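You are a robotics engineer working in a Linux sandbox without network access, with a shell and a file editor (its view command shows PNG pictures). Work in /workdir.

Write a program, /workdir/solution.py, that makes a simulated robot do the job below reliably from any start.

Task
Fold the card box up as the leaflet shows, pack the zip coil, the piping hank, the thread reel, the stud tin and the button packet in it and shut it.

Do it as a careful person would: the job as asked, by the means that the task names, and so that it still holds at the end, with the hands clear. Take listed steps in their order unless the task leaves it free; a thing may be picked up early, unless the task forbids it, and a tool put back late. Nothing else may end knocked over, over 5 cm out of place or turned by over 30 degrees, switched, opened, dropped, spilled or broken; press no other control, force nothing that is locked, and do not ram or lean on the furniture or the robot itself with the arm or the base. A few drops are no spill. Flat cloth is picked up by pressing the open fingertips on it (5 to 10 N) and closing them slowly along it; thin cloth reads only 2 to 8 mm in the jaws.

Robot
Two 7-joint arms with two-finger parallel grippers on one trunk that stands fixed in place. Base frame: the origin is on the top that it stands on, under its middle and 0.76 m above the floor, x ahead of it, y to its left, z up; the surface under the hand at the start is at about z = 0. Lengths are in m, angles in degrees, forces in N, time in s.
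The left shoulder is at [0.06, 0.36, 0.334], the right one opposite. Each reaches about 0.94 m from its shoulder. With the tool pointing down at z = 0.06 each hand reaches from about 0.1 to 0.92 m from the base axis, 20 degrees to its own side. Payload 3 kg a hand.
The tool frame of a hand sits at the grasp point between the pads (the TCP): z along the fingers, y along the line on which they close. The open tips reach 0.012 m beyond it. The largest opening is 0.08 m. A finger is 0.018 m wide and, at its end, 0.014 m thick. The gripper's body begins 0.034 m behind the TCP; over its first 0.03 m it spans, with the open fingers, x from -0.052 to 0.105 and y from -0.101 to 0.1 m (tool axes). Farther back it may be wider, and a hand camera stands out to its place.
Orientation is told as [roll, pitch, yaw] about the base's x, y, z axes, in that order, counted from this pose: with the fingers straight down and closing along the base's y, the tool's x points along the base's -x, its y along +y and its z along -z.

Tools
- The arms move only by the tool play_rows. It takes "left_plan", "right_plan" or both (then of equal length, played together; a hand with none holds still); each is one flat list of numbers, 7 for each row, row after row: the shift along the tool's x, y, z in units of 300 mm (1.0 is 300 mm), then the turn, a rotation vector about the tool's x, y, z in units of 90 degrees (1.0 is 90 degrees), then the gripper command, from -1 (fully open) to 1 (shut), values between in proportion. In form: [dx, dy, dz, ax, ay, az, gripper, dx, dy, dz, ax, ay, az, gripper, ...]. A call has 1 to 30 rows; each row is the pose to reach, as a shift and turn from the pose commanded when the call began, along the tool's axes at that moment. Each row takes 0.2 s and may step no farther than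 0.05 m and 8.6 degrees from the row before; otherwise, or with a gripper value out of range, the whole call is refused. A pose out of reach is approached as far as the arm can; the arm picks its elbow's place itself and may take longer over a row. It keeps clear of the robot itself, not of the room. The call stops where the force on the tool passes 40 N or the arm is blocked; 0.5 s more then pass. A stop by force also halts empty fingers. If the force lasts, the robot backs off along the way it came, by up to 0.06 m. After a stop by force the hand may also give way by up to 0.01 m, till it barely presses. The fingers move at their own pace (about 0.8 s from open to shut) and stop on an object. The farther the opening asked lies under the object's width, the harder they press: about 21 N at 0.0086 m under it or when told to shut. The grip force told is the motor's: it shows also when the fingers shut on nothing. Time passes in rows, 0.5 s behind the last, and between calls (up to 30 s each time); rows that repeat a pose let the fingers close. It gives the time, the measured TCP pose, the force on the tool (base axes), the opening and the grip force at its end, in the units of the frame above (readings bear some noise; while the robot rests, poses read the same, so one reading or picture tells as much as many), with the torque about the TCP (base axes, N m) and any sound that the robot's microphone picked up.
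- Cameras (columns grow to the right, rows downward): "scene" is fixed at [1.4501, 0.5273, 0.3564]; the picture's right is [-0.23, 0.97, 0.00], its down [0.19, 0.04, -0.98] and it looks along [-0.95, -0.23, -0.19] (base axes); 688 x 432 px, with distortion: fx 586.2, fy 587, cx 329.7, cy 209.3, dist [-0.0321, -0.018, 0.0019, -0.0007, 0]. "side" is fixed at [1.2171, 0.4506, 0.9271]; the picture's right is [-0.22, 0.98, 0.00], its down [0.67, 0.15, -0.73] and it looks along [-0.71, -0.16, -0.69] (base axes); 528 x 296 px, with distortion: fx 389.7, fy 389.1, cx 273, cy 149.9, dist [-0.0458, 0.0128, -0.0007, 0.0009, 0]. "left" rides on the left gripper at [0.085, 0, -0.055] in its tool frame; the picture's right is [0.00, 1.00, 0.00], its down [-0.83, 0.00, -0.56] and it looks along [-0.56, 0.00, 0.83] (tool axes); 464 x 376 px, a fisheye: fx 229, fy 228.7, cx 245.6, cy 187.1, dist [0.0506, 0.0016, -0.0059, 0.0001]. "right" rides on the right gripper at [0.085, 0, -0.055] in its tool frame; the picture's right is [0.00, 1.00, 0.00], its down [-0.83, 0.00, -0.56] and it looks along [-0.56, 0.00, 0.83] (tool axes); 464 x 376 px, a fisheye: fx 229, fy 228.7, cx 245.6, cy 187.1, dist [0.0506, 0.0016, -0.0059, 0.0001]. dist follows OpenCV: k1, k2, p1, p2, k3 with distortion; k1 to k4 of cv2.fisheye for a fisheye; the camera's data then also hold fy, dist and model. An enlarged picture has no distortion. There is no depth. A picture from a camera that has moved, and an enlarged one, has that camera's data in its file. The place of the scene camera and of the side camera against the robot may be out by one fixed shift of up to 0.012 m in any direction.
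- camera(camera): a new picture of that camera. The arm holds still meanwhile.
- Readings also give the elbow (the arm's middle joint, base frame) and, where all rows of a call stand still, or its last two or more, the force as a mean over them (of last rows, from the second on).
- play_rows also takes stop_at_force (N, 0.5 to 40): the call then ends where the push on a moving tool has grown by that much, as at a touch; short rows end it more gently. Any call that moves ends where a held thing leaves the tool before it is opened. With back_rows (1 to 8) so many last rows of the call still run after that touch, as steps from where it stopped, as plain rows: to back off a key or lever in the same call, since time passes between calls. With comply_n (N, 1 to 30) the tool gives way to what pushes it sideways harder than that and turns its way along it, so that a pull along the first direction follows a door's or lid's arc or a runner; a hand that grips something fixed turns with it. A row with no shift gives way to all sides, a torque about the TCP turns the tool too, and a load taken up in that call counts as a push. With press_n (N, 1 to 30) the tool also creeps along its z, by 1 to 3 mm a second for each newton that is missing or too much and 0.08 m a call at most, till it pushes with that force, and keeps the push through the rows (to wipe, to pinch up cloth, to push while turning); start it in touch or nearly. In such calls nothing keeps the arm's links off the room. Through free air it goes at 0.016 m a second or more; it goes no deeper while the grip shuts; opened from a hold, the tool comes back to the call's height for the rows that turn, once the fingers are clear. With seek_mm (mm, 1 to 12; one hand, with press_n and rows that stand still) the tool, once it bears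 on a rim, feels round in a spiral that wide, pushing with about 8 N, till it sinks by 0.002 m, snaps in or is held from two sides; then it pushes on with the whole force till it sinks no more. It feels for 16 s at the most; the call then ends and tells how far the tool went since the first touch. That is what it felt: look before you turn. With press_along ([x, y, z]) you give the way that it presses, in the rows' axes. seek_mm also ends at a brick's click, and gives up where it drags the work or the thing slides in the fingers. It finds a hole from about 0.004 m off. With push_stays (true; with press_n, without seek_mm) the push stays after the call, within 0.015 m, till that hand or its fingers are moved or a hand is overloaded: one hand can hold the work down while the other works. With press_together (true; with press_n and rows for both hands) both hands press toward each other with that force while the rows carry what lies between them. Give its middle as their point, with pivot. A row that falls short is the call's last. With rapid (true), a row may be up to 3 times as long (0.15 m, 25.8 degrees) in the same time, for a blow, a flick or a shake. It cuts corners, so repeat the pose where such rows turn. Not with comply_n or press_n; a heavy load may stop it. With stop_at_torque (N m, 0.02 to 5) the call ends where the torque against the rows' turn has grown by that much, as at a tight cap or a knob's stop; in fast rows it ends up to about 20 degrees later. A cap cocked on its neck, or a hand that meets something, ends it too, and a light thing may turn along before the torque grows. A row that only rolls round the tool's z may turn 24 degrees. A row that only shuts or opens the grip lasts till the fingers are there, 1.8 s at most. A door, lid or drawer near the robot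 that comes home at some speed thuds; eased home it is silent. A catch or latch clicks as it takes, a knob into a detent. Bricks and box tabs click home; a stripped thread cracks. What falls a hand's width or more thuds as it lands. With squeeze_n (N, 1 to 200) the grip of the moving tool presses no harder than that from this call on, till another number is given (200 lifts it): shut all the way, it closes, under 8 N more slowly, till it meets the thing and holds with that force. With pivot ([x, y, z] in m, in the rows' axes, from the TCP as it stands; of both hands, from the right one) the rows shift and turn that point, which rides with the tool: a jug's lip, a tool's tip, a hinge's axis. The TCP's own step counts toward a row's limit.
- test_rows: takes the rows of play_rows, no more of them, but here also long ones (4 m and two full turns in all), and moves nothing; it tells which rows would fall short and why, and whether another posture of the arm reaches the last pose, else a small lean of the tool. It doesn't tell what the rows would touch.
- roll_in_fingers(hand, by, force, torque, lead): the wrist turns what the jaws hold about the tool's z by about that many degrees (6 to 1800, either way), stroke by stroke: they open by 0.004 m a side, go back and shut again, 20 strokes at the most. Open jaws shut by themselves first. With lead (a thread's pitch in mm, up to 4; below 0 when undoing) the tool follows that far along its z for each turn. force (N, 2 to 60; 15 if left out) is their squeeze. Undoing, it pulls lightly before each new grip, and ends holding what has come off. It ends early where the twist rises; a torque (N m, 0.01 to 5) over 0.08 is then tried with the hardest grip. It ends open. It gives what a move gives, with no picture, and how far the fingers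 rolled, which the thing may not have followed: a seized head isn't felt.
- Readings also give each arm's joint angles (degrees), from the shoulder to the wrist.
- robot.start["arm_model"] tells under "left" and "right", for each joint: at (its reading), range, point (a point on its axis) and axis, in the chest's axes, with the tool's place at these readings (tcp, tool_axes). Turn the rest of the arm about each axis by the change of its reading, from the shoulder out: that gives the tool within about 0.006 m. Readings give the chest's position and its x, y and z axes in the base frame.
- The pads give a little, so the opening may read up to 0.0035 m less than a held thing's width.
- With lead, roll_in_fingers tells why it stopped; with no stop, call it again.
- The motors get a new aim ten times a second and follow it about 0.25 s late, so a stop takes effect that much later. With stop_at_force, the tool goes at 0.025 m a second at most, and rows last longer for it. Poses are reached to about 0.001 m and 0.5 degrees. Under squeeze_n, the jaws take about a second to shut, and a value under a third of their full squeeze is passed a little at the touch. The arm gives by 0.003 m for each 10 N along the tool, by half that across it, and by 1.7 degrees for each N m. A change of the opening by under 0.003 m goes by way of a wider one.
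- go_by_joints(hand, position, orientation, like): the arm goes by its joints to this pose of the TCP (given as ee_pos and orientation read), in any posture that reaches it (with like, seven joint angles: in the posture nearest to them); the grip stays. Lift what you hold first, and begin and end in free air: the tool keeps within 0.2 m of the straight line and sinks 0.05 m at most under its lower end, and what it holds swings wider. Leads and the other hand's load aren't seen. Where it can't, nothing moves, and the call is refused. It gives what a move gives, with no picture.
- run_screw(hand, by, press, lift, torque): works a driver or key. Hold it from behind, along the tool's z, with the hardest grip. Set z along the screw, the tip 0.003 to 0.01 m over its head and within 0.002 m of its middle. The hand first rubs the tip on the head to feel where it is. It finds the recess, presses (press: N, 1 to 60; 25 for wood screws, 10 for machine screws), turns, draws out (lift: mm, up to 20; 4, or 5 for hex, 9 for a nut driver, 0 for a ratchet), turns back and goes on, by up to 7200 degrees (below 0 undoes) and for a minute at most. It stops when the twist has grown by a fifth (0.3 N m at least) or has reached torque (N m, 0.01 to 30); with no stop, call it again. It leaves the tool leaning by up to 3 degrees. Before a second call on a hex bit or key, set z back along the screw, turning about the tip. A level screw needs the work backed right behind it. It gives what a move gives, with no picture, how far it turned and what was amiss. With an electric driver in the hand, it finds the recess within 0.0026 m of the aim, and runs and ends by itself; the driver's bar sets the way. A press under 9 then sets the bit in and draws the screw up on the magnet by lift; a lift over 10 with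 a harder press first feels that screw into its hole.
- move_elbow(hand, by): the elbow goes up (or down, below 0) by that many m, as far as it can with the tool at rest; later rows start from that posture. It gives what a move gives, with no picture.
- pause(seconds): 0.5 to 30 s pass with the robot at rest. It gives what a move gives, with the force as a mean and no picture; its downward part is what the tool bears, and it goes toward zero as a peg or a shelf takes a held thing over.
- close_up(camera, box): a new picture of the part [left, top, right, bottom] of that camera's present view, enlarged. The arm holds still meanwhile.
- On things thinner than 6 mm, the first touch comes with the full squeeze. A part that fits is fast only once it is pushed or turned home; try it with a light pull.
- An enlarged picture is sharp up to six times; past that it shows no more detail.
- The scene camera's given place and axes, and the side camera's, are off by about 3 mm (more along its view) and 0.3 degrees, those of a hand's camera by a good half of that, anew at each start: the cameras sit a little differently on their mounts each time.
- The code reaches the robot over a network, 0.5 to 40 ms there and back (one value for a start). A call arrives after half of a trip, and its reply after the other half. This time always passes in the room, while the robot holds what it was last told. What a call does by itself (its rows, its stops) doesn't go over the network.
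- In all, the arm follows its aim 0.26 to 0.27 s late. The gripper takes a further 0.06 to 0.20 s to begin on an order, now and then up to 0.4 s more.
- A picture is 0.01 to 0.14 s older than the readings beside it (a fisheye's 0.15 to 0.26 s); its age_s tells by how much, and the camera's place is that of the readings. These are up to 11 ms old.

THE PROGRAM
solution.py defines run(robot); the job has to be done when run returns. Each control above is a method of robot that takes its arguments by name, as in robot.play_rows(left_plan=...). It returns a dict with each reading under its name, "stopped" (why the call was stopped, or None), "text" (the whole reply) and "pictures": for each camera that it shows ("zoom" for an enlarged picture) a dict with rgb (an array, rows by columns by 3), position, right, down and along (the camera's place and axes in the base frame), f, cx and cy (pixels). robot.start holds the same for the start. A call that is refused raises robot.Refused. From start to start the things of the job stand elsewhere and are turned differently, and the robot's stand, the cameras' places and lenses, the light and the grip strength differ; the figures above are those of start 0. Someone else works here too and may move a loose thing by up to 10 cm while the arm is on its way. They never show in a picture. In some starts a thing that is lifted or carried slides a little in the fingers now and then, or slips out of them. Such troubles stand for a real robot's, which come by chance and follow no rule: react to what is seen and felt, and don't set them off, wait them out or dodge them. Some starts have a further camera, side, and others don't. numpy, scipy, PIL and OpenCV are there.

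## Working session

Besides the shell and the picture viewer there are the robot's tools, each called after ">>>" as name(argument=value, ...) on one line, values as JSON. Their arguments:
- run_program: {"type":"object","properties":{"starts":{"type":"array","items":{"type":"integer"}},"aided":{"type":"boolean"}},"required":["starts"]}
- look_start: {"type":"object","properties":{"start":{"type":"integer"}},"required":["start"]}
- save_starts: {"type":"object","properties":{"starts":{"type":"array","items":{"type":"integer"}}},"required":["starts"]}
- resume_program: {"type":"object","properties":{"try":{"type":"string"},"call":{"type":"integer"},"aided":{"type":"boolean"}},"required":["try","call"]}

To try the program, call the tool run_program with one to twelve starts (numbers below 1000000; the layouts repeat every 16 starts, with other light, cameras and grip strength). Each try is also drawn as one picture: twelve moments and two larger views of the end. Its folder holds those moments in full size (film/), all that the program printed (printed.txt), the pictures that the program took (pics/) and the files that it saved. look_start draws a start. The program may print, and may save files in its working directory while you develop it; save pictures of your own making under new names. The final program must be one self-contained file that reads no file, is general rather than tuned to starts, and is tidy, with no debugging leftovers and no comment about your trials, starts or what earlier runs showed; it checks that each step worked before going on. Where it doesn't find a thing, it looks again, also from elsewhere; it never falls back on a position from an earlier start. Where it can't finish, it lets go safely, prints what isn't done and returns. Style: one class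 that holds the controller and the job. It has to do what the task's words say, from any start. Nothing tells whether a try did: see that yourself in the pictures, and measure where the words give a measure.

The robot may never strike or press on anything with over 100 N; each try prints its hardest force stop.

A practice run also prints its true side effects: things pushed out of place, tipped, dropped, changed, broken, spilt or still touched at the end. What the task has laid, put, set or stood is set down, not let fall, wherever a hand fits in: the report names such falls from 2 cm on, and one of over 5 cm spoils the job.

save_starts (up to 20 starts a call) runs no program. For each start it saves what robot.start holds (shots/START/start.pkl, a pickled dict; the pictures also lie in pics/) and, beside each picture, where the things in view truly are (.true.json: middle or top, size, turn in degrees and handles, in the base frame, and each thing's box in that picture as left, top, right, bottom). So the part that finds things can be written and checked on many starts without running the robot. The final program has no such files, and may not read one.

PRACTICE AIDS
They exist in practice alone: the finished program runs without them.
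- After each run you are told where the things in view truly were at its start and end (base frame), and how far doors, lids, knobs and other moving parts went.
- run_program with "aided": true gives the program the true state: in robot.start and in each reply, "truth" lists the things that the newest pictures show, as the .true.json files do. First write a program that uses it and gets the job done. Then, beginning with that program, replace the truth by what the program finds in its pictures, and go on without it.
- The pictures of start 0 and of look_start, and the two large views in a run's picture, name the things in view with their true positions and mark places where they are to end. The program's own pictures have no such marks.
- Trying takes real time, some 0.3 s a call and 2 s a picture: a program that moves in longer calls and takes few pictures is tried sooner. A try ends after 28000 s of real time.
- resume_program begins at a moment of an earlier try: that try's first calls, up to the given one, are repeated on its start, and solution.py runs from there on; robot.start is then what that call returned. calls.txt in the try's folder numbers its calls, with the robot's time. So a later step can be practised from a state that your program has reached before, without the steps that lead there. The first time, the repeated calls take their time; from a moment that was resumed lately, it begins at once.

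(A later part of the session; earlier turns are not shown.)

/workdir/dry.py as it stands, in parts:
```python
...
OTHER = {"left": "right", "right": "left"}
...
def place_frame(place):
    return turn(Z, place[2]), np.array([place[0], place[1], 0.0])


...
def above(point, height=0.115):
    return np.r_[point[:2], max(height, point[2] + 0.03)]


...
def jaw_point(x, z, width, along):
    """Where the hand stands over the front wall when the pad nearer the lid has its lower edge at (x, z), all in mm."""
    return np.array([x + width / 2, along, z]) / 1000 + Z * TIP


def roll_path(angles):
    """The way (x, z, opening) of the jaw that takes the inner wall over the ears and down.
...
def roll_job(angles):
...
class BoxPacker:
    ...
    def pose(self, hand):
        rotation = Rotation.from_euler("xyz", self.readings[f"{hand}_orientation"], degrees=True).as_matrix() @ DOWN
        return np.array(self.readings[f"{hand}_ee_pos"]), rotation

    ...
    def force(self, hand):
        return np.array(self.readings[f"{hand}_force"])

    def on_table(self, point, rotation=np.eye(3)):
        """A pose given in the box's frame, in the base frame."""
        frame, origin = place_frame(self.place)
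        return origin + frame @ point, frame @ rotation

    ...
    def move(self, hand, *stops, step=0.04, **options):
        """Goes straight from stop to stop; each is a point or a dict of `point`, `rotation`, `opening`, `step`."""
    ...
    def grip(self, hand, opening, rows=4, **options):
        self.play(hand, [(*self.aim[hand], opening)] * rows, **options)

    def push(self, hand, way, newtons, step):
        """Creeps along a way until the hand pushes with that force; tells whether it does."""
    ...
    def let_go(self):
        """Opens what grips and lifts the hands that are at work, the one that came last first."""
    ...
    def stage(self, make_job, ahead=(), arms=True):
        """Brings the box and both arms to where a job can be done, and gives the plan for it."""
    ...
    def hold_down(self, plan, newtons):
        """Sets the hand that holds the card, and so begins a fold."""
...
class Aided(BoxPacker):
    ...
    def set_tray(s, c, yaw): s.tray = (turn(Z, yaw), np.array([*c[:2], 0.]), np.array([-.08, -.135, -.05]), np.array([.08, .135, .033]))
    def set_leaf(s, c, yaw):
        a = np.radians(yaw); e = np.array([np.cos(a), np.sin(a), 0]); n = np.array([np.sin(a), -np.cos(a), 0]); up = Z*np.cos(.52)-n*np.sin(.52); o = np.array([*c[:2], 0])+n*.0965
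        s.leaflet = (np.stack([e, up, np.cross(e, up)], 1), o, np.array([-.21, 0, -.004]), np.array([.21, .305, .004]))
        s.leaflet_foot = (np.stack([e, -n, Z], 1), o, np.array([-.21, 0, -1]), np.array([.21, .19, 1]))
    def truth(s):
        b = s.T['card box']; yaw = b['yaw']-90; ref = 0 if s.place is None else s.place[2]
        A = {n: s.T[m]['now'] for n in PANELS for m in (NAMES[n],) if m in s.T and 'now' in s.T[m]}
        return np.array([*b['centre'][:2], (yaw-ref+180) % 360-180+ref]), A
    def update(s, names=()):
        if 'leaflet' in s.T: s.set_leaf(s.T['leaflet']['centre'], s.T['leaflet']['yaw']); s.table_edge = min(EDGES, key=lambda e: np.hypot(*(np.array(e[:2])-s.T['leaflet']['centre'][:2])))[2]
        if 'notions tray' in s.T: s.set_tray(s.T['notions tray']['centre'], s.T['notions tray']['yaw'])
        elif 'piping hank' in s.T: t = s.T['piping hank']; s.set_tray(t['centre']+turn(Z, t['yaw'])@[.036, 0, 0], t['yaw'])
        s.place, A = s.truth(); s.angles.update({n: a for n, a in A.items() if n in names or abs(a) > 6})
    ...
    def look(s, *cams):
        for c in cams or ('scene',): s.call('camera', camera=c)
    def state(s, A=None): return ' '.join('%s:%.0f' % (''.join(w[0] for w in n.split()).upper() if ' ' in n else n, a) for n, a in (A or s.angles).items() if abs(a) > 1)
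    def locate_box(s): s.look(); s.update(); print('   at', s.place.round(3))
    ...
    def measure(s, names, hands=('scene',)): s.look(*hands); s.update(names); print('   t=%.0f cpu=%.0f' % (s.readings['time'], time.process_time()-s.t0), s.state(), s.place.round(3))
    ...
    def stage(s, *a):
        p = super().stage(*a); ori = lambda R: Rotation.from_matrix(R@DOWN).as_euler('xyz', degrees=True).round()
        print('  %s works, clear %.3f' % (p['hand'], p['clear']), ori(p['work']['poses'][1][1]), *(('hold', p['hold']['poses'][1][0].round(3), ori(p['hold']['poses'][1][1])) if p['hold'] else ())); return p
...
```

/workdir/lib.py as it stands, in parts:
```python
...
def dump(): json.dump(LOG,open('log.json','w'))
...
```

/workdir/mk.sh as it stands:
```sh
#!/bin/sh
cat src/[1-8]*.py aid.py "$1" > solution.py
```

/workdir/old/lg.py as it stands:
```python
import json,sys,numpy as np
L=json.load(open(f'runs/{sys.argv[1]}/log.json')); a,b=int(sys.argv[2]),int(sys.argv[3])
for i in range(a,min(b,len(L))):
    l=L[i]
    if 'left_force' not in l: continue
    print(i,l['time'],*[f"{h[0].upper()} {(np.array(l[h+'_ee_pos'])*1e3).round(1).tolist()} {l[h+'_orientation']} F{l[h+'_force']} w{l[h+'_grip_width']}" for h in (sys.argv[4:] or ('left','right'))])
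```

View /workdir/w/m1.png

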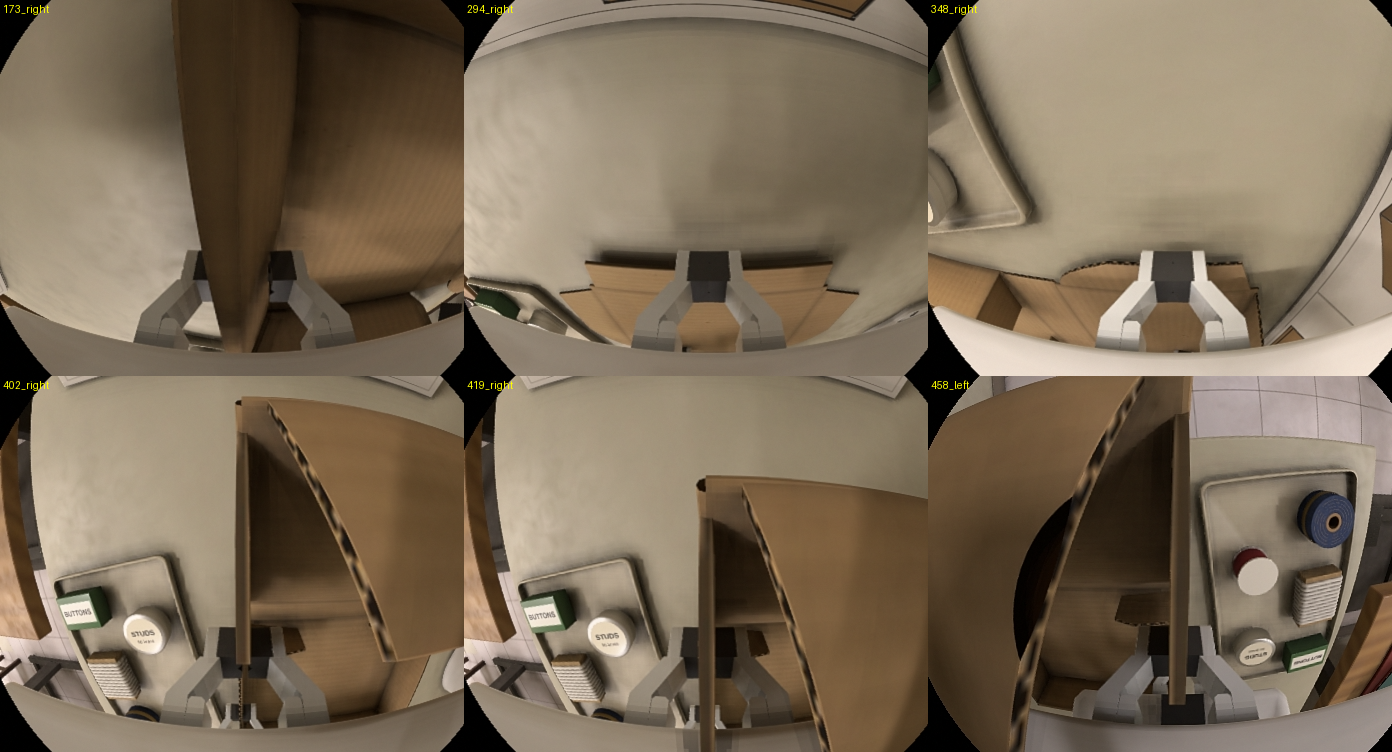

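View /workdir/w/m.png

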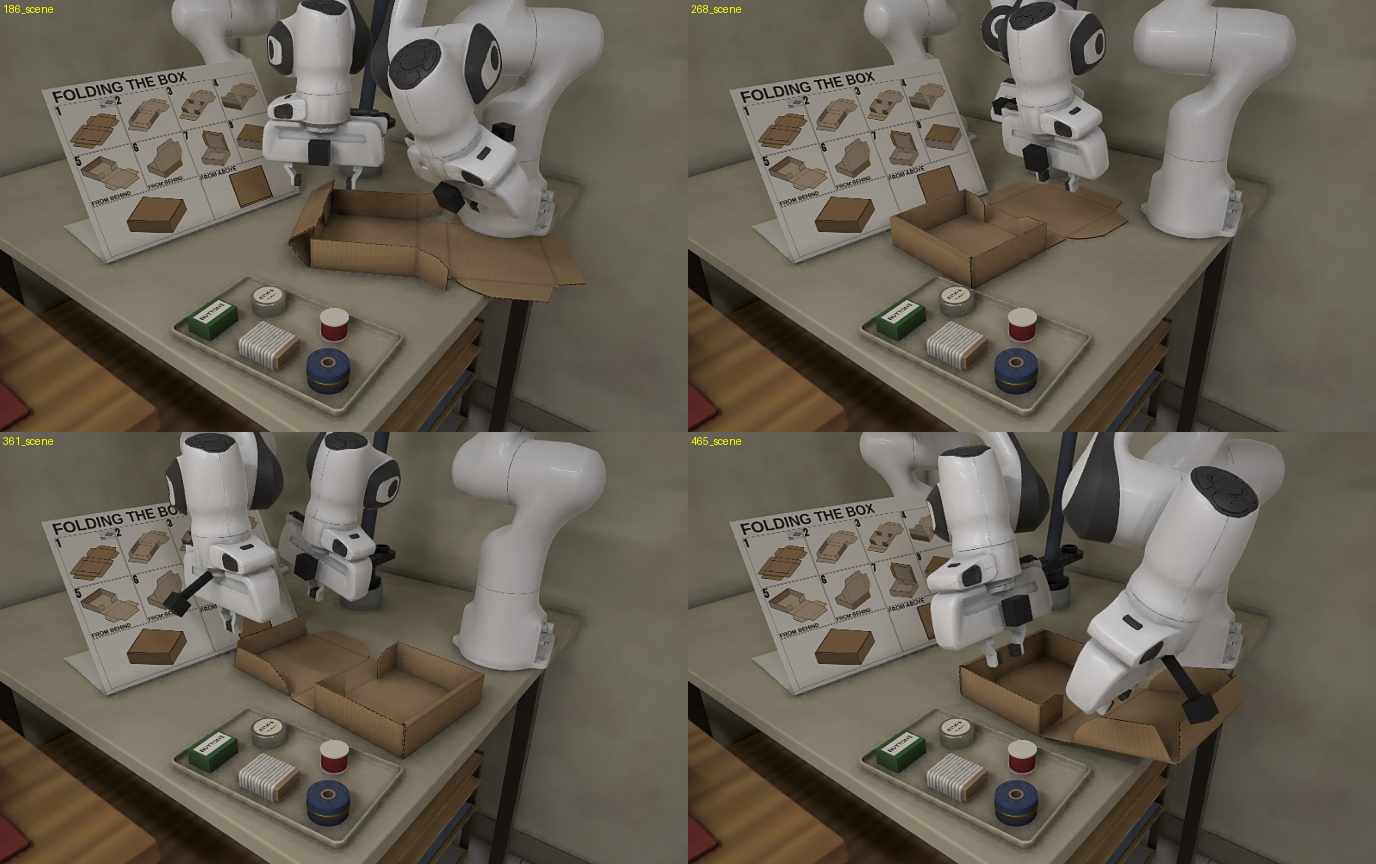

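```bash
cd /workdir; export OMP_NUM_THREADS=1 OPENBLAS_NUM_THREADS=1; cat lg.py; python3 lg.py 060_start4 240 347 -61 0.283 0.210; grep -B2 -A1 FAKE w/f/{0,1,5,9,15}.txt | cut -c1-170 | head -70
```

```text
import json,sys,numpy as np
d,a,b=sys.argv[1],float(sys.argv[2]),float(sys.argv[3]); yaw=np.radians(float(sys.argv[4])) if len(sys.argv)>4 else 0
c=np.array([float(x) for x in sys.argv[5:7]]+[0]) if len(sys.argv)>6 else np.zeros(3)
F=np.array([[np.cos(yaw),np.sin(yaw),0],[-np.sin(yaw),np.cos(yaw),0],[0,0,1]])
for i,r in enumerate(json.load(open(f'runs/{d}/log.json'))):
    if 'left_ee_pos' in r and a<=r.get('time',-1)<=b: print(i,'%.1f'%r['time'],*[x for h in('left','right') for x in (h[0],(1000*F@(r[h+'_ee_pos']-c)).round(1),(F@r[h+'_force']).round(1),round(r[h+'_grip_width']*1000,1))])
3 240.8 l [221.5 158.1 185.7] [-1.   0.8  0.8] 0.0 r [ 83.9  64.7 109.5] [0.4 0.1 0.5] 0.2
4 243.2 l [-177.4  332.2  458.7] [-0.6  0.4  0.1] 0.0 r [ 83.7  64.6 109.3] [-0.8  0.2  0.2] 0.2
5 245.7 l [-177.2  332.1  458.6] [ 0.6 -0.7  1. ] 0.0 r [279.1 -80.2 631.1] [-0.1 -0.  -0.9] 0.2
6 247.9 l [-169.5   59.2  114.4] [ 1.1 -0.4  0.1] 0.0 r [278.  -80.2 631. ] [ 0.8 -0.2 -0.3] 0.2
7 250.4 l [-169.6   59.   114.2] [-0.6  0.8  0.2] 0.0 r [218.   19.5 115.1] [0.  0.7 0.8] 0.2
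8 253.1 l [-169.5   59.3   17.9] [-0.5 -1.7  9.3] 0.0 r [218.1  19.4 115.2] [ 0.3 -0.3  0.5] 0.2
9 254.4 l [-169.5   59.3   17.6] [-1.1 -4.1 23. ] 0.0 r [218.1  19.4 115.3] [ 0.1 -0.4 -0.3] 0.2
10 256.4 l [-169.6   59.4   17.6] [-0.1 -4.5 23.8] 0.0 r [217.4  19.   43.8] [ 3.6 -1.6  2.9] 49.2
11 262.9 l [-169.5   59.4   17.6] [-1.8 -3.8 23.1] 0.0 r [76.5 20.2 86.2] [2.3 0.7 2.4] 48.9
12 265.6 l [-169.5   60.1   18.2] [0.6 1.4 2.3] 0.0 r [70.8 20.8 67.3] [-0.1  0.5  4.3] 36.4
13 267.6 l [-169.8   59.7   18.1] [-0.1  1.1  1.6] 0.0 r [70.6 20.7 68. ] [-0.2 -1.   2.4] 79.5
14 268.8 l [-169.8   59.7   18.1] [-1.   1.3  2.2] 0.0 r [ 72.7  19.2 114. ] [-0.3  0.4 -0.2] 79.6
15 270.1 l [-168.9   59.1  114. ] [-0.8 -0.  -0.1] 0.0 r [ 72.6  19.4 113.8] [-0.2  0.5  0.1] 79.6
17 271.7 l [-171.7   59.1  114.8] [-0.5 -0.1  0.2] 0.0 r [ 72.5  19.7 113.9] [0.2 0.3 0.5] 79.6
18 272.8 l [-171.3   59.1  114.8] [0.3 0.3 0.4] 0.0 r [152.9  -0.5 123.2] [-0.7 -0.1 -0.1] 79.6
19 275.5 l [-171.1   59.2   18. ] [-0.1 -1.8  9.8] 0.0 r [152.5  -0.3 123.4] [ 0.3 -0.1  0.4] 79.6
20 276.8 l [-171.1   59.2   17.8] [-2.  -3.4 18.7] 0.0 r [152.5  -0.3 123.4] [ 0.2 -0.1  0.1] 79.6
21 278.4 l [-171.1   59.2   17.8] [-0.9 -3.1 18.7] 0.0 r [152.2   0.2  94.1] [ 1.3 -0.6  0.1] 49.5
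22 285.2 l [-171.    59.3   17.8] [-0.5 -2.8 18.6] 0.0 r [76.5  0.7 35.5] [-1.2 -6.8 22. ] 21.2
25 286.2 l [-171.    59.3   18. ] [-0.5 -2.6 10.2] 0.0 r [76.6  0.6 35.5] [-0.6 -7.2 21.9] 21.2
26 287.3 l [-171.    59.3   18. ] [-0.3 -2.4  9.7] 0.0 r [77.7  0.8 35.5] [-6.3 -3.5 17.5] 19.8
27 289.4 l [-170.9   59.4   18. ] [-0.5 -1.9  9.7] 0.0 r [77.9  0.9 35.5] [-6.2 -2.1 14.9] 19.8
28 291.6 l [-170.7   59.4   18. ] [ 0.3 -2.6 10.2] 0.0 r [78.2  1.  35.5] [-7.  -1.4 14. ] 19.3
29 293.7 l [-170.5   59.5   18. ] [ 2.8 -2.2  9. ] 0.0 r [79.1  1.1 35.7] [-8.   0.3  9.8] 19.5
30 295.8 l [-170.4   59.5   18. ] [ 3.4 -2.7  9.5] 0.0 r [79.2  1.2 35.8] [-8.5  0.9  9.3] 19.2
31 297.9 l [-170.4   59.5   18. ] [ 2.  -2.7  9.7] 0.0 r [79.4  1.1 35.8] [-6.8  1.3  5.4] 18.8
32 300.5 l [-170.8   59.7   18. ] [ 0.9 -0.8  8.8] 0.0 r [79.7  1.1 36.4] [ 0.2 -0.1 -0.1] 80.0
33 302.0 l [-170.9   59.7   18. ] [ 2.  -0.8  9.3] 0.0 r [ 79.8   0.4 114.4] [ 0.1 -0.  -0.2] 80.0
34 303.5 l [-171.2   59.6  114.7] [-0.5  0.4  0.7] 0.0 r [ 79.6   0.3 114. ] [-0.3  0.3  0.3] 80.0
36 305.1 l [-171.2   59.9  114.8] [-0.2 -0.9  0.3] 0.0 r [ 79.6   0.5 114. ] [ 0.5 -1.3 -0.2] 80.0
37 305.9 l [-171.    59.9  114.6] [ 0.2  0.3 -0.3] 0.0 r [1.229e+02 1.000e-01 1.182e+02] [ 0.9 -0.9 -0.4] 80.0
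38 308.6 l [-171.    59.8   18. ] [-1.5 -1.6  8.2] 0.0 r [122.    0.4 118.7] [ 0.4 -1.   0.6] 80.0
39 310.2 l [-171.    59.8   17.7] [-2.6 -3.7 27.5] 0.0 r [122.    0.4 118.8] [-0.3 -0.4 -1.7] 80.0
40 311.7 l [-171.    59.8   17.7] [-2.2 -4.3 26.6] 0.0 r [122.9   0.7  88.8] [-0.3 -0.4 -0.3] 50.1
41 317.6 l [-170.9   59.9   17.7] [-2.3 -4.  27.8] 0.0 r [78.   0.7 32.5] [-3.8 -2.9 11.4] 20.7
44 318.6 l [-170.9   59.9   17.9] [-2.5 -2.6 14.5] 0.0 r [78.   0.7 32.4] [-3.8 -2.7 10.9] 20.7
45 319.7 l [-170.5   60.1   17.9] [ 3.4 -2.3 13.4] 0.0 r [79.7  1.2 32.9] [-6.7  0.9  8.7] 18.1
46 321.8 l [-170.5   60.1   17.9] [ 1.8 -2.9 13. ] 0.0 r [80.6  1.4 33. ] [-5.  -0.4  9.6] 15.7
47 324.0 l [-170.5   60.1   17.9] [ 3.  -3.  13.1] 0.0 r [80.8  1.4 33. ] [-4.3  0.3  7.3] 15.5
48 326.1 l [-170.5   60.1   17.9] [ 2.1 -3.4 13. ] 0.0 r [81.5  1.5 33.2] [-4.7  1.4  4.4] 14.4
49 328.2 l [-170.5   60.1   17.9] [ 3.1 -2.6 13.1] 0.0 r [82.   1.4 33.2] [-3.2  2.9  3.5] 12.9
50 331.0 l [-170.2   60.3   17.9] [ 2.1 -2.8 13.7] 0.0 r [83.5  0.5 33.2] [-1.   1.1  5.5] 9.1
51 332.3 l [-170.2   60.3   17.9] [ 3.4 -2.6 13.2] 0.0 r [83.5  0.5 33.2] [-0.8  2.3  2.2] 9.0
52 333.6 l [-170.3   60.3   17.9] [ 3.3 -2.2 12.8] 0.0 r [83.5  0.5 32.7] [ 2.  -4.2 11.4] 9.2
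53 335.0 l [-170.3   60.3   17.9] [ 3.2 -1.8 13.5] 0.0 r [83.4  0.7 32.1] [ 3.  -3.2 16.5] 9.3
54 336.3 l [-170.3   60.3   17.9] [ 2.2 -3.  13.6] 0.0 r [83.5  1.5 28.9] [ 3.5 -4.4 17.4] 9.3
55 337.6 l [-170.4   60.4   17.9] [ 1.4 -2.4 13.6] 0.0 r [83.2  2.2 25.4] [ 3.2 -3.3 17.3] 9.3
56 338.9 l [-170.5   60.3   17.9] [ 1.5 -2.1 14. ] 0.0 r [83.1  2.5 22.9] [ 3.1 -1.6 19.4] 9.2
57 340.3 l [-170.5   60.3   17.9] [ 1.9 -2.5 14.8] 0.0 r [83.1  2.6 22.7] [ 5.2 -4.9 27.7] 9.2
58 342.3 l [-170.6   60.5   17.9] [ 1.6 -1.4 12.4] 0.0 r [83.1  2.3 22.9] [0.6 0.  1.3] 30.2
59 344.2 l [-170.6   60.5   17.9] [ 2.1 -2.3 13.6] 0.0 r [ 82.5   2.5 114.3] [-0.3 -0.1 -0.2] 30.2
60 345.7 l [-169.3   58.9  113.4] [ 0.2  0.4 -0.4] 0.0 r [ 82.5   2.4 114.2] [ 0.3  1.  -0.5] 30.2
w/f/0.txt-fold the right back ear
w/f/0.txt-  slide [ 0.3   0.43 90.  ] -> [  0.33    0.325 -84.   ] room 0.008 cpu=18
w/f/0.txt:FAKE out of reach left [0.00386703] [[  73.   23. -111. -167.   23.  124.  -24.]]
w/f/0.txt-   at [  0.242   0.295 -41.143]
--
w/f/0.txt-  left works, clear 0.018 [ -4.  -3. -35.] hold [0.17  0.    0.015] [  0.   0. 180.]
w/f/0.txt-   crimp 0.003
w/f/0.txt:FAKE out of reach left [0.0052838] [[  85.  -11.  -75. -163.  -29.  157.  121.]]
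w/f/0.txt-   t=288 cpu=19 [  0.33    0.325 -84.   ]
--
w/f/0.txt-  right works, clear 0.018 [  0.   0. 180.] hold [-0.055 -0.003  0.018] [  0. -20. -45.]
w/f/0.txt-   crack 0.2
w/f/0.txt:FAKE out of reach left [0.02366507] [[  62.  -22.  -60. -168.  -46.  131.  174.]]
w/f/0.txt-   t=317 cpu=21 [  0.33    0.325 -84.   ]
--
w/f/1.txt-fold the right back ear
w/f/1.txt-  slide [ 0.285  0.475 96.   ] -> [  0.33    0.355 -84.   ] room 0.005 cpu=19
w/f/1.txt:FAKE out of reach left [0.00287507] [[  82.   24. -111. -167.   22.  124.  -26.]]
w/f/1.txt-   at [  0.242   0.323 -29.25 ]
--
w/f/1.txt-  left works, clear 0.018 [ -4.  -3. -35.] hold [0.17  0.    0.015] [  0.   0. 180.]
w/f/1.txt-   crimp 0.003
w/f/1.txt:FAKE out of reach left [0.00249462] [[  88.   -7.  -71. -162.  -18.  159.  118.]]
w/f/1.txt-   t=266 cpu=20 [  0.33    0.355 -84.   ]
--
w/f/1.txt-fold the left wing
w/f/1.txt-  slide [ 0.39  0.46 60.  ] -> [ 0.255  0.385 90.   ] room 0.016 cpu=45
w/f/1.txt:FAKE out of reach left [0.02293399] [[  -5.  -12.   22. -173.   15.  161.  -87.]]
w/f/1.txt-   at [ 0.255  0.385 90.   ]
--
w/f/1.txt-fold the back wall
w/f/1.txt-  right works, clear 0.016 [  0. -15.   0.] hold [ 0.01  -0.102  0.043] [  0. -15. 180.]
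w/f/1.txt:FAKE out of reach left [0.03726597] [[ -94.   23.  103. -163.  -64.  138.  144.]]
w/f/1.txt-   t=521 cpu=56 [  0.285   0.4   102.   ]
--
w/f/5.txt-  left works, clear 0.018 [ -4.  -3. -35.] hold [ 0.17  -0.07   0.015] [  0.   0. 180.]
w/f/5.txt-   crimp 0.003
w/f/5.txt:FAKE out of reach left [0.07268454] [[ -46.  -17.   73. -165.   42.  155.   65.]]
w/f/5.txt-   t=276 cpu=21 [  0.33   0.31 -78.  ]
--
w/f/5.txt-  right works, clear 0.018 [ -8.   0. 180.] hold [-0.058 -0.004  0.018] [-0. 20. 90.]
w/f/5.txt-   crack 0.5
w/f/5.txt:FAKE out of reach left [0.00877353] [[  55.  -21.  -60. -168.  -30.  132.   13.]]
w/f/5.txt-   t=307 cpu=23 [  0.33   0.31 -78.  ]
--
w/f/5.txt-  right works, clear 0.009 [  0.   0. -90.] hold [-0.115 -0.06   0.018] [  0.  35. 135.]
w/f/5.txt-   w 0.003 16
w/f/5.txt:FAKE out of reach left [0.06070987] [[  73.  -21.  -53. -171.  -41.  118.    3.]]
w/f/5.txt-   t=335 cpu=23 [  0.33   0.31 -78.  ]
w/f/5.txt-fold the tuck
w/f/5.txt-  slide [  0.33   0.31 -78.  ] -> [  0.255   0.415 102.   ] room 0.013 cpu=31
w/f/5.txt:FAKE out of reach left [0.03316955] [[ -36.  -19.   74. -166.  -17.  147.  -51.]]
w/f/5.txt-   at [  0.255   0.415 102.   ]
--
w/f/5.txt-pack the thread reel
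w/f/5.txt-  slide [ 0.375  0.415 66.   ] -> [ 0.345  0.19  12.   ] room -0.048 cpu=66
w/f/5.txt:FAKE out of reach left [0.00103975] [[ -16.  -24.   55. -174.    5.  133.  143.]]
w/f/5.txt-   at [ 0.335  0.34  64.   ]
--
w/f/9.txt-  left works, clear 0.012 [  -4.    3. -145.] hold [-0.22   0.07   0.015] [  0.   0. -60.]
w/f/9.txt-   crimp 0.003
w/f/9.txt:FAKE out of reach left [0.00679647] [[  48.  -10.  -74. -162.  -25.  158.   81.]]
w/f/9.txt-   t=215 cpu=14 [ 0.3    0.355 96.   ]
w/f/9.txt-fold the right back ear
w/f/9.txt-  slide [ 0.3    0.355 96.   ] -> [   0.3      0.265 -102.   ] room 0.012 cpu=18
w/f/9.txt:FAKE out of reach left [0.00829971] [[ -64.  -29.   44. -183.   48.  153.  141.]]
w/f/9.txt-   at [  0.255   0.318 -30.   ]
--
w/f/9.txt-  left works, clear 0.008 [ -4.  -3. -35.] hold [ 0.17  -0.07   0.015] [  0.   0. 180.]
w/f/9.txt-   crimp 0.003
```

```bash
cd /workdir; cat w/f/6.txt | cut -c1-150 | head -30; tail -32 w/f/7.txt | cut -c1-150 | head -22; cat w/f/0.txt | cut -c1-150
```

```text
   at [ 0.142  0.177 12.   ]

fold the left side
  slide [ 0.142  0.177 12.   ] -> [  0.15   0.22 -24.  ] room -0.000 cpu=13
   at [  0.15   0.22 -24.  ]
  slide [  0.15   0.22 -24.  ] -> [  0.15   0.22 -18.  ] room 0.009 cpu=24
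   at [  0.15   0.22 -18.  ]
  right works, clear 0.003 [ 0.  0. 90.] hold [0.055 0.066 0.018] [ 0. 35. 45.]
   crack -1.1
FAKE out of reach left [0.02634772] [[  41.  -32.  -65. -173.  -54.  109.    2.]]
   t=59 cpu=25 [  0.15   0.22 -18.  ]
fold the right side
Traceback (most recent call last):
  File "/workdir/fake.py", line 45, in <module>
    S.FULL=len(sys.argv)>2; S.run(Fake(int(sys.argv[1])))
                            ~~~~~^^^^^^^^^^^^^^^^^^^^^^^^
  File "/workdir/dry.py", line 1365, in run
    try: b.locate_box(); print(b.state()); job(b)
                                           ~~~^^^
  File "/workdir/dry.py", line 1369, in job
    for n, m in zip(names, names[1:] + [None]): b.fold(n, m)
                                                ~~~~~~^^^^^^
  File "/workdir/dry.py", line 1316, in fold
    self.insist(f"fold the {name}", lambda: work(ahead), list(SPRUNG[name]), lambda: self.angles[name] > LEAST[name])
    ~~~~~~~~~~~^^^^^^^^^^^^^^^^^^^^^^^^^^^^^^^^^^^^^^^^^^^^^^^^^^^^^^^^^^^^^^^^^^^^^^^^^^^^^^^^^^^^^^^^^^^^^^^^^^^^^^
  File "/workdir/dry.py", line 1306, in insist
    work()
    ~~~~^^
  File "/workdir/dry.py", line 1316, in <lambda>
    self.insist(f"fold the {name}", lambda: work(ahead), list(SPRUNG[name]), lambda: self.angles[name] > LEAST[name])
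pack the piping hank
  left works, clear 0.018 [  0.   0. 180.]
   t=560 cpu=35 [  0.375   0.325 108.   ]
pack the piping hank
  left works, clear 0.018 [  0.   0. 180.]
   t=560 cpu=36 [  0.375   0.325 108.   ]
pack the piping hank
  left works, clear 0.018 [  0.   0. 180.]
   t=560 cpu=36 [  0.375   0.325 108.   ]
pack the piping hank
  left works, clear 0.018 [  0.   0. 180.]
   t=560 cpu=36 [  0.375   0.325 108.   ]
Traceback (most recent call last):
  File "/workdir/fake.py", line 45, in <module>
    S.FULL=len(sys.argv)>2; S.run(Fake(int(sys.argv[1])))
                            ~~~~~^^^^^^^^^^^^^^^^^^^^^^^^
  File "/workdir/dry.py", line 1365, in run
    try: b.locate_box(); print(b.state()); job(b)

fold the left side
  right works, clear 0.012 [ 0.  0. 90.] hold [0.055 0.066 0.018] [ 0. 35. 45.]
   crack 0.2
   t=38 cpu=1 [ 0.252  0.255 -3.   ]
fold the right side
  slide [ 0.252  0.255 -3.   ] -> [  0.255   0.22  -60.   ] room 0.012 cpu=6
   at [  0.255   0.22  -60.   ]
  left works, clear 0.006 [ -8.   0. -90.] hold [ 0.    -0.062  0.018] [  0. -20.  90.]
   crack -0.0
   t=93 cpu=7 [  0.255   0.22  -60.   ]
fold the left front ear
  slide [  0.255   0.22  -60.   ] -> [ 0.36   0.415 60.   ] room 0.010 cpu=9
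   at [ 0.36   0.415 60.   ]
  left works, clear 0.010 [ -4.  -3. 145.] hold [-0.22  -0.07   0.015] [0. 0. 0.]
   t=145 cpu=10 [ 0.36   0.415 60.   ]
fold the right front ear
  left works, clear 0.014 [-4.  3. 35.] hold [-0.17   0.     0.015] [0. 0. 0.]
   t=171 cpu=10 [ 0.36   0.415 60.   ]
fold the left back ear
  slide [ 0.36   0.415 60.   ] -> [ 0.3   0.43 90.  ] room 0.016 cpu=13
   at [ 0.3   0.43 90.  ]
  left works, clear 0.018 [  -4.  -11. -144.] hold [-0.216  0.07   0.018] [  0. -20.   0.]
   crimp 0.003
   t=218 cpu=13 [ 0.3   0.43 90.  ]
fold the right back ear
  slide [ 0.3   0.43 90.  ] -> [  0.33    0.325 -84.   ] room 0.008 cpu=18
FAKE out of reach left [0.00386703] [[  73.   23. -111. -167.   23.  124.  -24.]]
   at [  0.242   0.295 -41.143]
   at [  0.33    0.325 -84.   ]
  left works, clear 0.018 [ -4.  -3. -35.] hold [0.17  0.    0.015] [  0.   0. 180.]
   crimp 0.003
FAKE out of reach left [0.0052838] [[  85.  -11.  -75. -163.  -29.  157.  121.]]
   t=288 cpu=19 [  0.33    0.325 -84.   ]
fold the front wall
  right works, clear 0.018 [  0.   0. 180.] hold [-0.055 -0.003  0.018] [  0. -20. -45.]
   crack 0.2
FAKE out of reach left [0.02366507] [[  62.  -22.  -60. -168.  -46.  131.  174.]]
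   t=317 cpu=21 [  0.33    0.325 -84.   ]
fold the inner wall
  right works, clear 0.011 [  0.   0. -90.] hold [-0.115 -0.06   0.018] [  0.  35. 135.]
   w 0.003 16
   t=349 cpu=21 [  0.33    0.325 -84.   ]
fold the tuck
  slide [  0.33    0.325 -84.   ] -> [ 0.27  0.43 96.  ] room 0.008 cpu=29
   at [ 0.295  0.386 51.   ]
   at [ 0.27  0.43 96.  ]
  right works, clear 0.009 [0. 0. 0.] hold [-0.179 -0.05   0.018] [  0.  35. -45.]
   crack 0.2
   t=415 cpu=32 [ 0.27  0.43 96.  ]
fold the left wing
  slide [ 0.27  0.43 96.  ] -> [ 0.33   0.325 84.   ] room 0.010 cpu=39
   at [ 0.33   0.325 84.   ]
  left works, clear 0.009 [ 0. 15.  0.] hold [-0.231  0.056  0.021] [-17.  34.  35.]
   crack -0.2
   t=464 cpu=41 [ 0.33   0.325 84.   ]
fold the right wing
  right works, clear 0.018 [-15.   0. -90.] hold [-0.249 -0.064  0.018] [14.  0. 90.]
   crack -0.0
   t=506 cpu=43 [ 0.33   0.325 84.   ]
fold the back wall
  slide [ 0.33   0.325 84.   ] -> [ 0.33   0.325 96.   ] room 0.017 cpu=49
   at [ 0.33   0.325 96.   ]
  right works, clear 0.016 [  0. -15.   0.] hold [ 0.01  -0.102  0.043] [  0. -30. 180.]
   t=556 cpu=50 [ 0.33   0.325 96.   ]
fold the back wall
  slide [ 0.33   0.325 96.   ] -> [ 0.345  0.385 72.   ] room 0.016 cpu=58
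   at [ 0.345  0.385 72.   ]
  right works, clear 0.010 [  0.   7. 180.] hold [ 0.045 -0.102  0.043] [  0. -30. 180.]
   t=612 cpu=62 [ 0.345  0.385 72.   ]
pack the thread reel
  slide [ 0.345  0.385 72.   ] -> [ 0.345  0.205 84.   ] room -0.007 cpu=65
   at [ 0.345  0.334 75.429]
   at [ 0.345  0.282 78.857]
  left works, clear 0.011 [-10.   0. 180.]
   grip 0.003 [-0.2  0.3 -0.5]
   tilt 17.204650534085253 carried 0.003 [-0.2  0.3 -0.5]
   set 0.003 [-0.2  0.3 -0.5]
   t=653 cpu=66 [ 0.345  0.282 78.857]
pack the stud tin
  left works, clear 0.018 [-19.   0. 180.]
   grip 0.003 [-0.2  0.3 -0.5]
   tilt 19.0 carried 0.003 [-0.2  0.3 -0.5]
   set 0.003 [-0.2  0.3 -0.5]
   t=670 cpu=66 [ 0.345  0.282 78.857]
pack the button packet
  left works, clear 0.018 [-19.   0. 180.]
   grip 0.003 [-0.2  0.3 -0.5]
   tilt 23.600847442411894 carried 0.003 [-0.2  0.3 -0.5]
   set 0.003 [-0.2  0.3 -0.5]
   t=690 cpu=67 [ 0.345  0.282 78.857]
pack the zip coil
  left works, clear 0.018 [0. 0. 0.]
   grip 0.003 [-0.2  0.3 -0.5]
   tilt 0.0 carried 0.003 [-0.2  0.3 -0.5]
   set 0.003 [-0.2  0.3 -0.5]
   t=703 cpu=67 [ 0.345  0.282 78.857]
pack the piping hank
  left works, clear 0.018 [0. 0. 0.]
   grip 0.003 [-0.2  0.3 -0.5]
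   tilt 0.0 carried 0.003 [-0.2  0.3 -0.5]
   set 0.003 [-0.2  0.3 -0.5]
   t=719 cpu=68 [ 0.345  0.282 78.857]
shut
  left works, clear 0.018 [  0.  12. -90.]
   t=745 cpu=68 [ 0.345  0.282 78.857]
```

```bash
cd /workdir; export OMP_NUM_THREADS=1 OPENBLAS_NUM_THREADS=1; cat > e.py <<'E'
def run(robot):
    b = Aided(robot)
    try: b.locate_box(); print(b.state()); job(b)
    finally: json.dump(b.log, open('log.json', 'w'), default=list)
def job(b):
    b.set_leaf((.391,-.145),172); b.set_tray((.571,.274),-175); b.table_edge=.44
    b.angles.update({'left side':82,'right side':83,'left front ear':78,'right front ear':79,'left back ear':-34,'right back ear':-39, 'front wall':44,'wall top':14})
    plan = b.stage(lambda: roll_job(b.angles)); hand = plan['hand']; rotation = b.on_table(*plan["work"]["poses"][0])[1]
    def stop(x, z, width, step=0.004): return dict(point=b.on_table(jaw_point(x, z, width, 0))[0], opening=width / 1000, step=step)
    def show(tag):
        b.look('scene'); F, o = place_frame(b.place); A = b.truth()[1]; p = 1000*F.T@(b.pose(hand)[0]-o); w = 1000*b.readings[hand+'_grip_width']
        print(tag, 'x %.1f z %.1f w %.1f' % (p[0]-w/2, p[2]-12.3, w), (F.T@b.force(hand)).round(1), *['%.0f' % A[n] for n in ('front wall', 'wall top', 'inner wall', 'left side', 'right side')])
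    b.hold_down(plan, 18)
    W = 64
    path = [(x, z, W) for x, z, w in roll_path(b.angles)[:6]]
    first = stop(*path[0]); b.move(hand, dict(first, point=above(first["point"]), rotation=rotation, step=0.04), dict(first, step=0.025), squeeze_n=200)
    b.move(hand, *[stop(*p, .012) for p in path[1:]]); show('arc')
    for p in [(86.5,100.7,W),(72,95.6,W),(59,86.6,W),(49,73,W),(44,60,W),(43,48,W),(43,44,50),(45,35,46),(48.5,25,42),(56,17,34),(64,17,26),(72,17,17),(84,17,0),(84,18,0)]:
        b.move(hand, *[stop(*p)]*(1 if p[2] else 6)); show(p)
    b.grip(hand, 0, 4, squeeze_n=12); b.push(hand, -Z, 30, 0.001); show('push'); print(b.heard)
    b.gripping[hand] = .08; b.let_go(); b.measure([])
E
./mk.sh e.py
```

```text
(no output)
```

>>> resume_program(try="runs/047_start4", call=115, aided=true)

```text
start 4: the program crashed; ended at 270 s after 33 calls; force stops 0; side effects: kit box front is still touched; kit box inner is still touched; kit box lid is still touched; picture: runs/062_start4/film.png
truly, at the start (base frame, m): card box middle [0.279, 0.179, 0.002], turned 112.0 degrees; zip coil middle [0.6, 0.366, 0.017], turned -175.0 degrees; card box inside top [0.278, 0.178, 0.003], turned 112.0 degrees; piping hank middle [0.607, 0.276, 0.016], turned -175.0 degrees; thread reel middle [0.527, 0.32, 0.018], turned -175.0 degrees; stud tin middle [0.538, 0.211, 0.015], turned -175.0 degrees; button packet middle [0.615, 0.182, 0.016], turned -175.0 degrees; card box right front ear middle [0.335, 0.34, 0.002], turned to -0.0 degrees (shut 90.0, open 0.0); card box inner wall middle [0.439, 0.245, 0.002], turned to -0.0 degrees (shut 90.0, open 0.0); card box wall top middle [0.412, 0.233, 0.002], turned to -0.0 degrees (shut 90.0, open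 0.0); card box front wall middle [0.384, 0.222, 0.002], turned to -0.0 degrees (shut 90.0, open 0.0); card box right side middle [0.231, 0.297, 0.002], turned to 0.0 degrees (shut 90.0, open 0.0); leaflet middle [0.391, -0.145, 0.133], turned 172.0 degrees; card box left front ear middle [0.432, 0.103, 0.002], turned to -0.0 degrees (shut 90.0, open 0.0); notions tray middle [0.571, 0.274, 0.006], turned -175.0 degrees; iron heat dial middle [0.92, -0.035, 0.087], turned to 0.0 degrees (shut 0.0, open 270.0)
truly, at the end (base frame, m): card box middle [0.285, 0.206, 0.002], turned 29.0 degrees; zip coil middle [0.6, 0.366, 0.017], turned -175.0 degrees; card box inside top [0.284, 0.207, 0.003], turned 29.0 degrees; piping hank middle [0.607, 0.276, 0.016], turned -175.0 degrees; thread reel middle [0.527, 0.32, 0.018], turned -175.0 degrees; stud tin middle [0.538, 0.211, 0.015], turned -175.0 degrees; button packet middle [0.615, 0.182, 0.016], turned -175.0 degrees; card box inner wall middle [0.322, 0.139, 0.033], turned to 115.6 degrees (shut 90.0, open 0.0); card box front wall middle [0.327, 0.13, 0.028], turned to 89.7 degrees (shut 90.0, open 0.0); card box wall top middle [0.326, 0.132, 0.057], turned to 51.8 degrees (shut 90.0, open 0.0); card box right front ear middle [0.389, 0.168, 0.029], turned to 89.6 degrees (shut 90.0, open 0.0); card box left front ear middle [0.261, 0.097, 0.029], turned to 89.6 degrees (shut 90.0, open 0.0); card box lid middle [0.179, 0.4, 0.002], turned to 0.0 degrees (shut 90.0, open 0.0); card box right lid wing middle [0.281, 0.459, 0.002], turned to 0.3 degrees (shut 90.0, open 0.0); card box back wall middle [0.231, 0.305, 0.002], turned to -0.0 degrees (shut 90.0, open 0.0); card box right back ear middle [0.34, 0.357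, 0.027], turned to -38.7 degrees (shut 90.0, open 0.0)
truly, parts that move: card box right front ear turns from 90 (shut) to 0 (open) degrees: -0 at the start, -0 to 106.8 on the way, 89.6 at the end; card box inner wall turns from 90 (shut) to 0 (open) degrees: -0 at the start, -0 to 115.6 on the way, 115.6 at the end; card box wall top turns from 90 (shut) to 0 (open) degrees: -0 at the start, -0 to 58.3 on the way, 51.8 at the end; card box front wall turns from 90 (shut) to 0 (open) degrees: -0 at the start, -0 to 92.2 on the way, 89.7 at the end; card box right side turns from 90 (shut) to 0 (open) degrees: 0 at the start, 0 to 82.9 on the way, 82.9 at the end; card box left front ear turns from 90 (shut) to 0 (open) degrees: -0 at the start, -0 to 104.9 on the way, 89.6 at the end; iron heat dial turns from 0 (shut) to 270 (open) degrees: 0 at the start, 0 to 0 on the way, 0 at the end; card box right back ear turns from 90 (shut) to 0 (open) degrees: -38.7 at the start, -38.7 to -38.5 on the way, -38.7 at the end
   at [  0.283   0.209 -61.   ]
FW:44 WT:14 LFE:78 RS:83 RFE:79 RBE:-39
  right works, clear 0.010 [ 0.  0. 90.] hold [-0.17   0.06   0.018] [ 0. 35. 45.]
arc x 105.7 z 103.0 w 63.8 [ 1.4 -0.6  0.7] 78 16 2 82 83
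(86.5, 100.7, 64) x 87.8 z 101.7 w 63.8 [1.4 0.5 0. ] 88 18 3 82 83
(72, 95.6, 64) x 73.7 z 96.0 w 63.7 [4.1 2.3 1.3] 91 28 8 82 83
(59, 86.6, 64) x 60.8 z 86.9 w 63.3 [4.6 0.8 1.6] 92 44 12 82 83
(49, 73, 64) x 51.0 z 73.9 w 63.5 [ 3.5 -0.6  1.7] 92 58 11 82 83
(44, 60, 64) x 46.6 z 62.2 w 63.0 [ 4.9 -0.2  4.8] 92 53 32 82 83
(43, 48, 64) x 44.2 z 54.9 w 63.1 [ 7.  -2.  14.8] 92 44 52 82 83
(43, 44, 50) x 44.6 z 51.4 w 49.3 [ 5.1 -1.1 14.7] 91 41 61 82 83
(45, 35, 46) x 44.7 z 36.1 w 46.3 [-0.4 -0.6  2.5] 90 50 74 82 83
(48.5, 25, 42) x 47.8 z 26.7 w 42.3 [-1.3 -0.5  4.8] 89 51 85 82 83
(56, 17, 34) x 55.5 z 19.6 w 33.1 [-1.9  1.1  3.7] 90 52 96 82 83
(64, 17, 26) x 62.4 z 17.2 w 26.7 [-5.2  0.8  0.1] 89 51 105 82 83
STOP stopped in row 1 (right hand): the held thing left the tool; the commanded 
Traceback (most recent call last):
  File "solution.py", line 1369, in run
    try: b.locate_box(); print(b.state()); job(b)
                                           ~~~^^^
  File "solution.py", line 1385, in job
    b.move(hand, *[stop(*p)]*(1 if p[2] else 6)); show(p)
    ~~~~~~^^^^^^^^^^^^^^^^^^^^^^^^^^^^^^^^^^^^^^
  File "solution.py", line 676, in move
    self.play(hand, rows, **options)
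    ~~~~~~~~~^^^^^^^^^^^^^^^^^^^^^^^
  File "solution.py", line 663, in play
    raise InterruptedError(reply["stopped"] or "out of reach")
InterruptedError: stopped in row 1 (right hand): the held thing left the tool; the commanded pose is now the measured one
```

```bash
cd /workdir; export OMP_NUM_THREADS=1 OPENBLAS_NUM_THREADS=1; python3 - <<'E'
s=open('e.py').read()
a=s.index("    for p in [(86.5,100.7,W)")
s=s[:a]+'''    b.move(hand, *[stop(*p, .005) for p in [(86.5,100.7,W),(72,95.6,W),(59,86.6,W),(49,73,W)]], *[stop(*p, .0025) for p in [(43,60,W),(41,45,58),(44,35,48)]]); show('a')
    b.move(hand, *[stop(*p) for p in [(48.5,25,42),(56,17,34)]]); show('b')
    b.move(OTHER[hand], b.aim[OTHER[hand]][0] + Z * 0.003, step=0.002)
    for p in [(66,16,24),(76,16,14),(84.5,16,0),(84.5,16,0)]:
        with contextlib.suppress(InterruptedError): b.move(hand, *[stop(*p)]*(1 if p[2] else 4))
        show(p)
    b.grip(hand, 0, 4, squeeze_n=12)
    for k in range(8):
        b.move(hand, b.aim[hand][0]-Z*.003, step=.001); show('push')
        if b.force(hand)[2] > 27: break
    print(b.heard)
    b.gripping[hand] = .08; b.let_go(); b.measure([])
'''
open('e.py','w').write(s)
E
./mk.sh e.py
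```

```text
(no output)
```

>>> resume_program(try="runs/047_start4", call=115, aided=true)

```text
start 4: the program crashed; ended at 263 s after 14 calls; force stops 0; side effects: kit box inner is still touched; kit box lid is still touched; kit box right back ear is still touched; picture: runs/063_start4/film.png
truly, at the start (base frame, m): card box middle [0.279, 0.179, 0.002], turned 112.0 degrees; zip coil middle [0.6, 0.366, 0.017], turned -175.0 degrees; card box inside top [0.278, 0.178, 0.003], turned 112.0 degrees; piping hank middle [0.607, 0.276, 0.016], turned -175.0 degrees; thread reel middle [0.527, 0.32, 0.018], turned -175.0 degrees; stud tin middle [0.538, 0.211, 0.015], turned -175.0 degrees; button packet middle [0.615, 0.182, 0.016], turned -175.0 degrees; card box right front ear middle [0.335, 0.34, 0.002], turned to -0.0 degrees (shut 90.0, open 0.0); card box inner wall middle [0.439, 0.245, 0.002], turned to -0.0 degrees (shut 90.0, open 0.0); card box wall top middle [0.412, 0.233, 0.002], turned to -0.0 degrees (shut 90.0, open 0.0); card box front wall middle [0.384, 0.222, 0.002], turned to -0.0 degrees (shut 90.0, open 0.0); card box right side middle [0.231, 0.297, 0.002], turned to 0.0 degrees (shut 90.0, open 0.0); leaflet middle [0.391, -0.145, 0.133], turned 172.0 degrees; card box left front ear middle [0.432, 0.103, 0.002], turned to -0.0 degrees (shut 90.0, open 0.0); notions tray middle [0.571, 0.274, 0.006], turned -175.0 degrees; iron heat dial middle [0.92, -0.035, 0.087], turned to 0.0 degrees (shut 0.0, open 270.0)
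truly, at the end (base frame, m): card box middle [0.283, 0.209, 0.002], turned 29.0 degrees; zip coil middle [0.6, 0.366, 0.017], turned -175.0 degrees; card box inside top [0.282, 0.21, 0.003], turned 29.0 degrees; piping hank middle [0.607, 0.276, 0.016], turned -175.0 degrees; thread reel middle [0.527, 0.32, 0.018], turned -175.0 degrees; stud tin middle [0.538, 0.211, 0.015], turned -175.0 degrees; button packet middle [0.615, 0.182, 0.016], turned -175.0 degrees; card box inner wall middle [0.315, 0.149, 0.037], turned to 96.3 degrees (shut 90.0, open 0.0); card box front wall middle [0.324, 0.132, 0.028], turned to 88.4 degrees (shut 90.0, open 0.0); card box wall top middle [0.324, 0.134, 0.057], turned to 51.5 degrees (shut 90.0, open 0.0); card box right front ear middle [0.388, 0.171, 0.03], turned to 89.4 degrees (shut 90.0, open 0.0); card box left front ear middle [0.258, 0.1, 0.03], turned to 89.4 degrees (shut 90.0, open 0.0); card box lid middle [0.176, 0.403, 0.002], turned to 0.0 degrees (shut 90.0, open 0.0); card box right lid wing middle [0.278, 0.463, 0.002], turned to 0.3 degrees (shut 90.0, open 0.0); card box back wall middle [0.228, 0.308, 0.002], turned to -0.0 degrees (shut 90.0, open 0.0); card box right back ear middle [0.338, 0.36, 0.027], turned to -38.6 degrees (shut 90.0, open 0.0)
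truly, parts that move: card box right front ear turns from 90 (shut) to 0 (open) degrees: -0 at the start, -0 to 94.3 on the way, 89.4 at the end; card box inner wall turns from 90 (shut) to 0 (open) degrees: -0 at the start, -0 to 96.3 on the way, 96.3 at the end; card box wall top turns from 90 (shut) to 0 (open) degrees: -0 at the start, -0 to 52.2 on the way, 51.5 at the end; card box front wall turns from 90 (shut) to 0 (open) degrees: -0 at the start, -0 to 90.7 on the way, 88.4 at the end; card box right side turns from 90 (shut) to 0 (open) degrees: 0 at the start, 0 to 82.9 on the way, 82.9 at the end; card box left front ear turns from 90 (shut) to 0 (open) degrees: -0 at the start, -0 to 94.3 on the way, 89.4 at the end; iron heat dial turns from 0 (shut) to 270 (open) degrees: 0 at the start, 0 to 0 on the way, 0 at the end; card box right back ear turns from 90 (shut) to 0 (open) degrees: -38.7 at the start, -38.7 to -38.6 on the way, -38.6 at the end
   at [  0.283   0.209 -61.   ]
FW:44 WT:14 LFE:78 RS:83 RFE:79 RBE:-39
  right works, clear 0.010 [ 0.  0. 90.] hold [-0.17   0.06   0.018] [ 0. 35. 45.]
arc x 105.8 z 102.5 w 63.8 [0.9 0.  0.4] 78 17 2 82 83
a x 42.6 z 38.5 w 48.1 [-0.7  1.1  5.4] 91 52 67 82 83
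STOP stopped in row 6 (right hand): the held thing left the tool; the commanded 
Traceback (most recent call last):
  File "solution.py", line 1369, in run
    try: b.locate_box(); print(b.state()); job(b)
                                           ~~~^^^
  File "solution.py", line 1385, in job
    b.move(hand, *[stop(*p) for p in [(48.5,25,42),(56,17,34)]]); show('b')
    ~~~~~~^^^^^^^^^^^^^^^^^^^^^^^^^^^^^^^^^^^^^^^^^^^^^^^^^^^^^^
  File "solution.py", line 676, in move
    self.play(hand, rows, **options)
    ~~~~~~~~~^^^^^^^^^^^^^^^^^^^^^^^
  File "solution.py", line 663, in play
    raise InterruptedError(reply["stopped"] or "out of reach")
InterruptedError: stopped in row 6 (right hand): the held thing left the tool; the commanded pose is now the measured one
```

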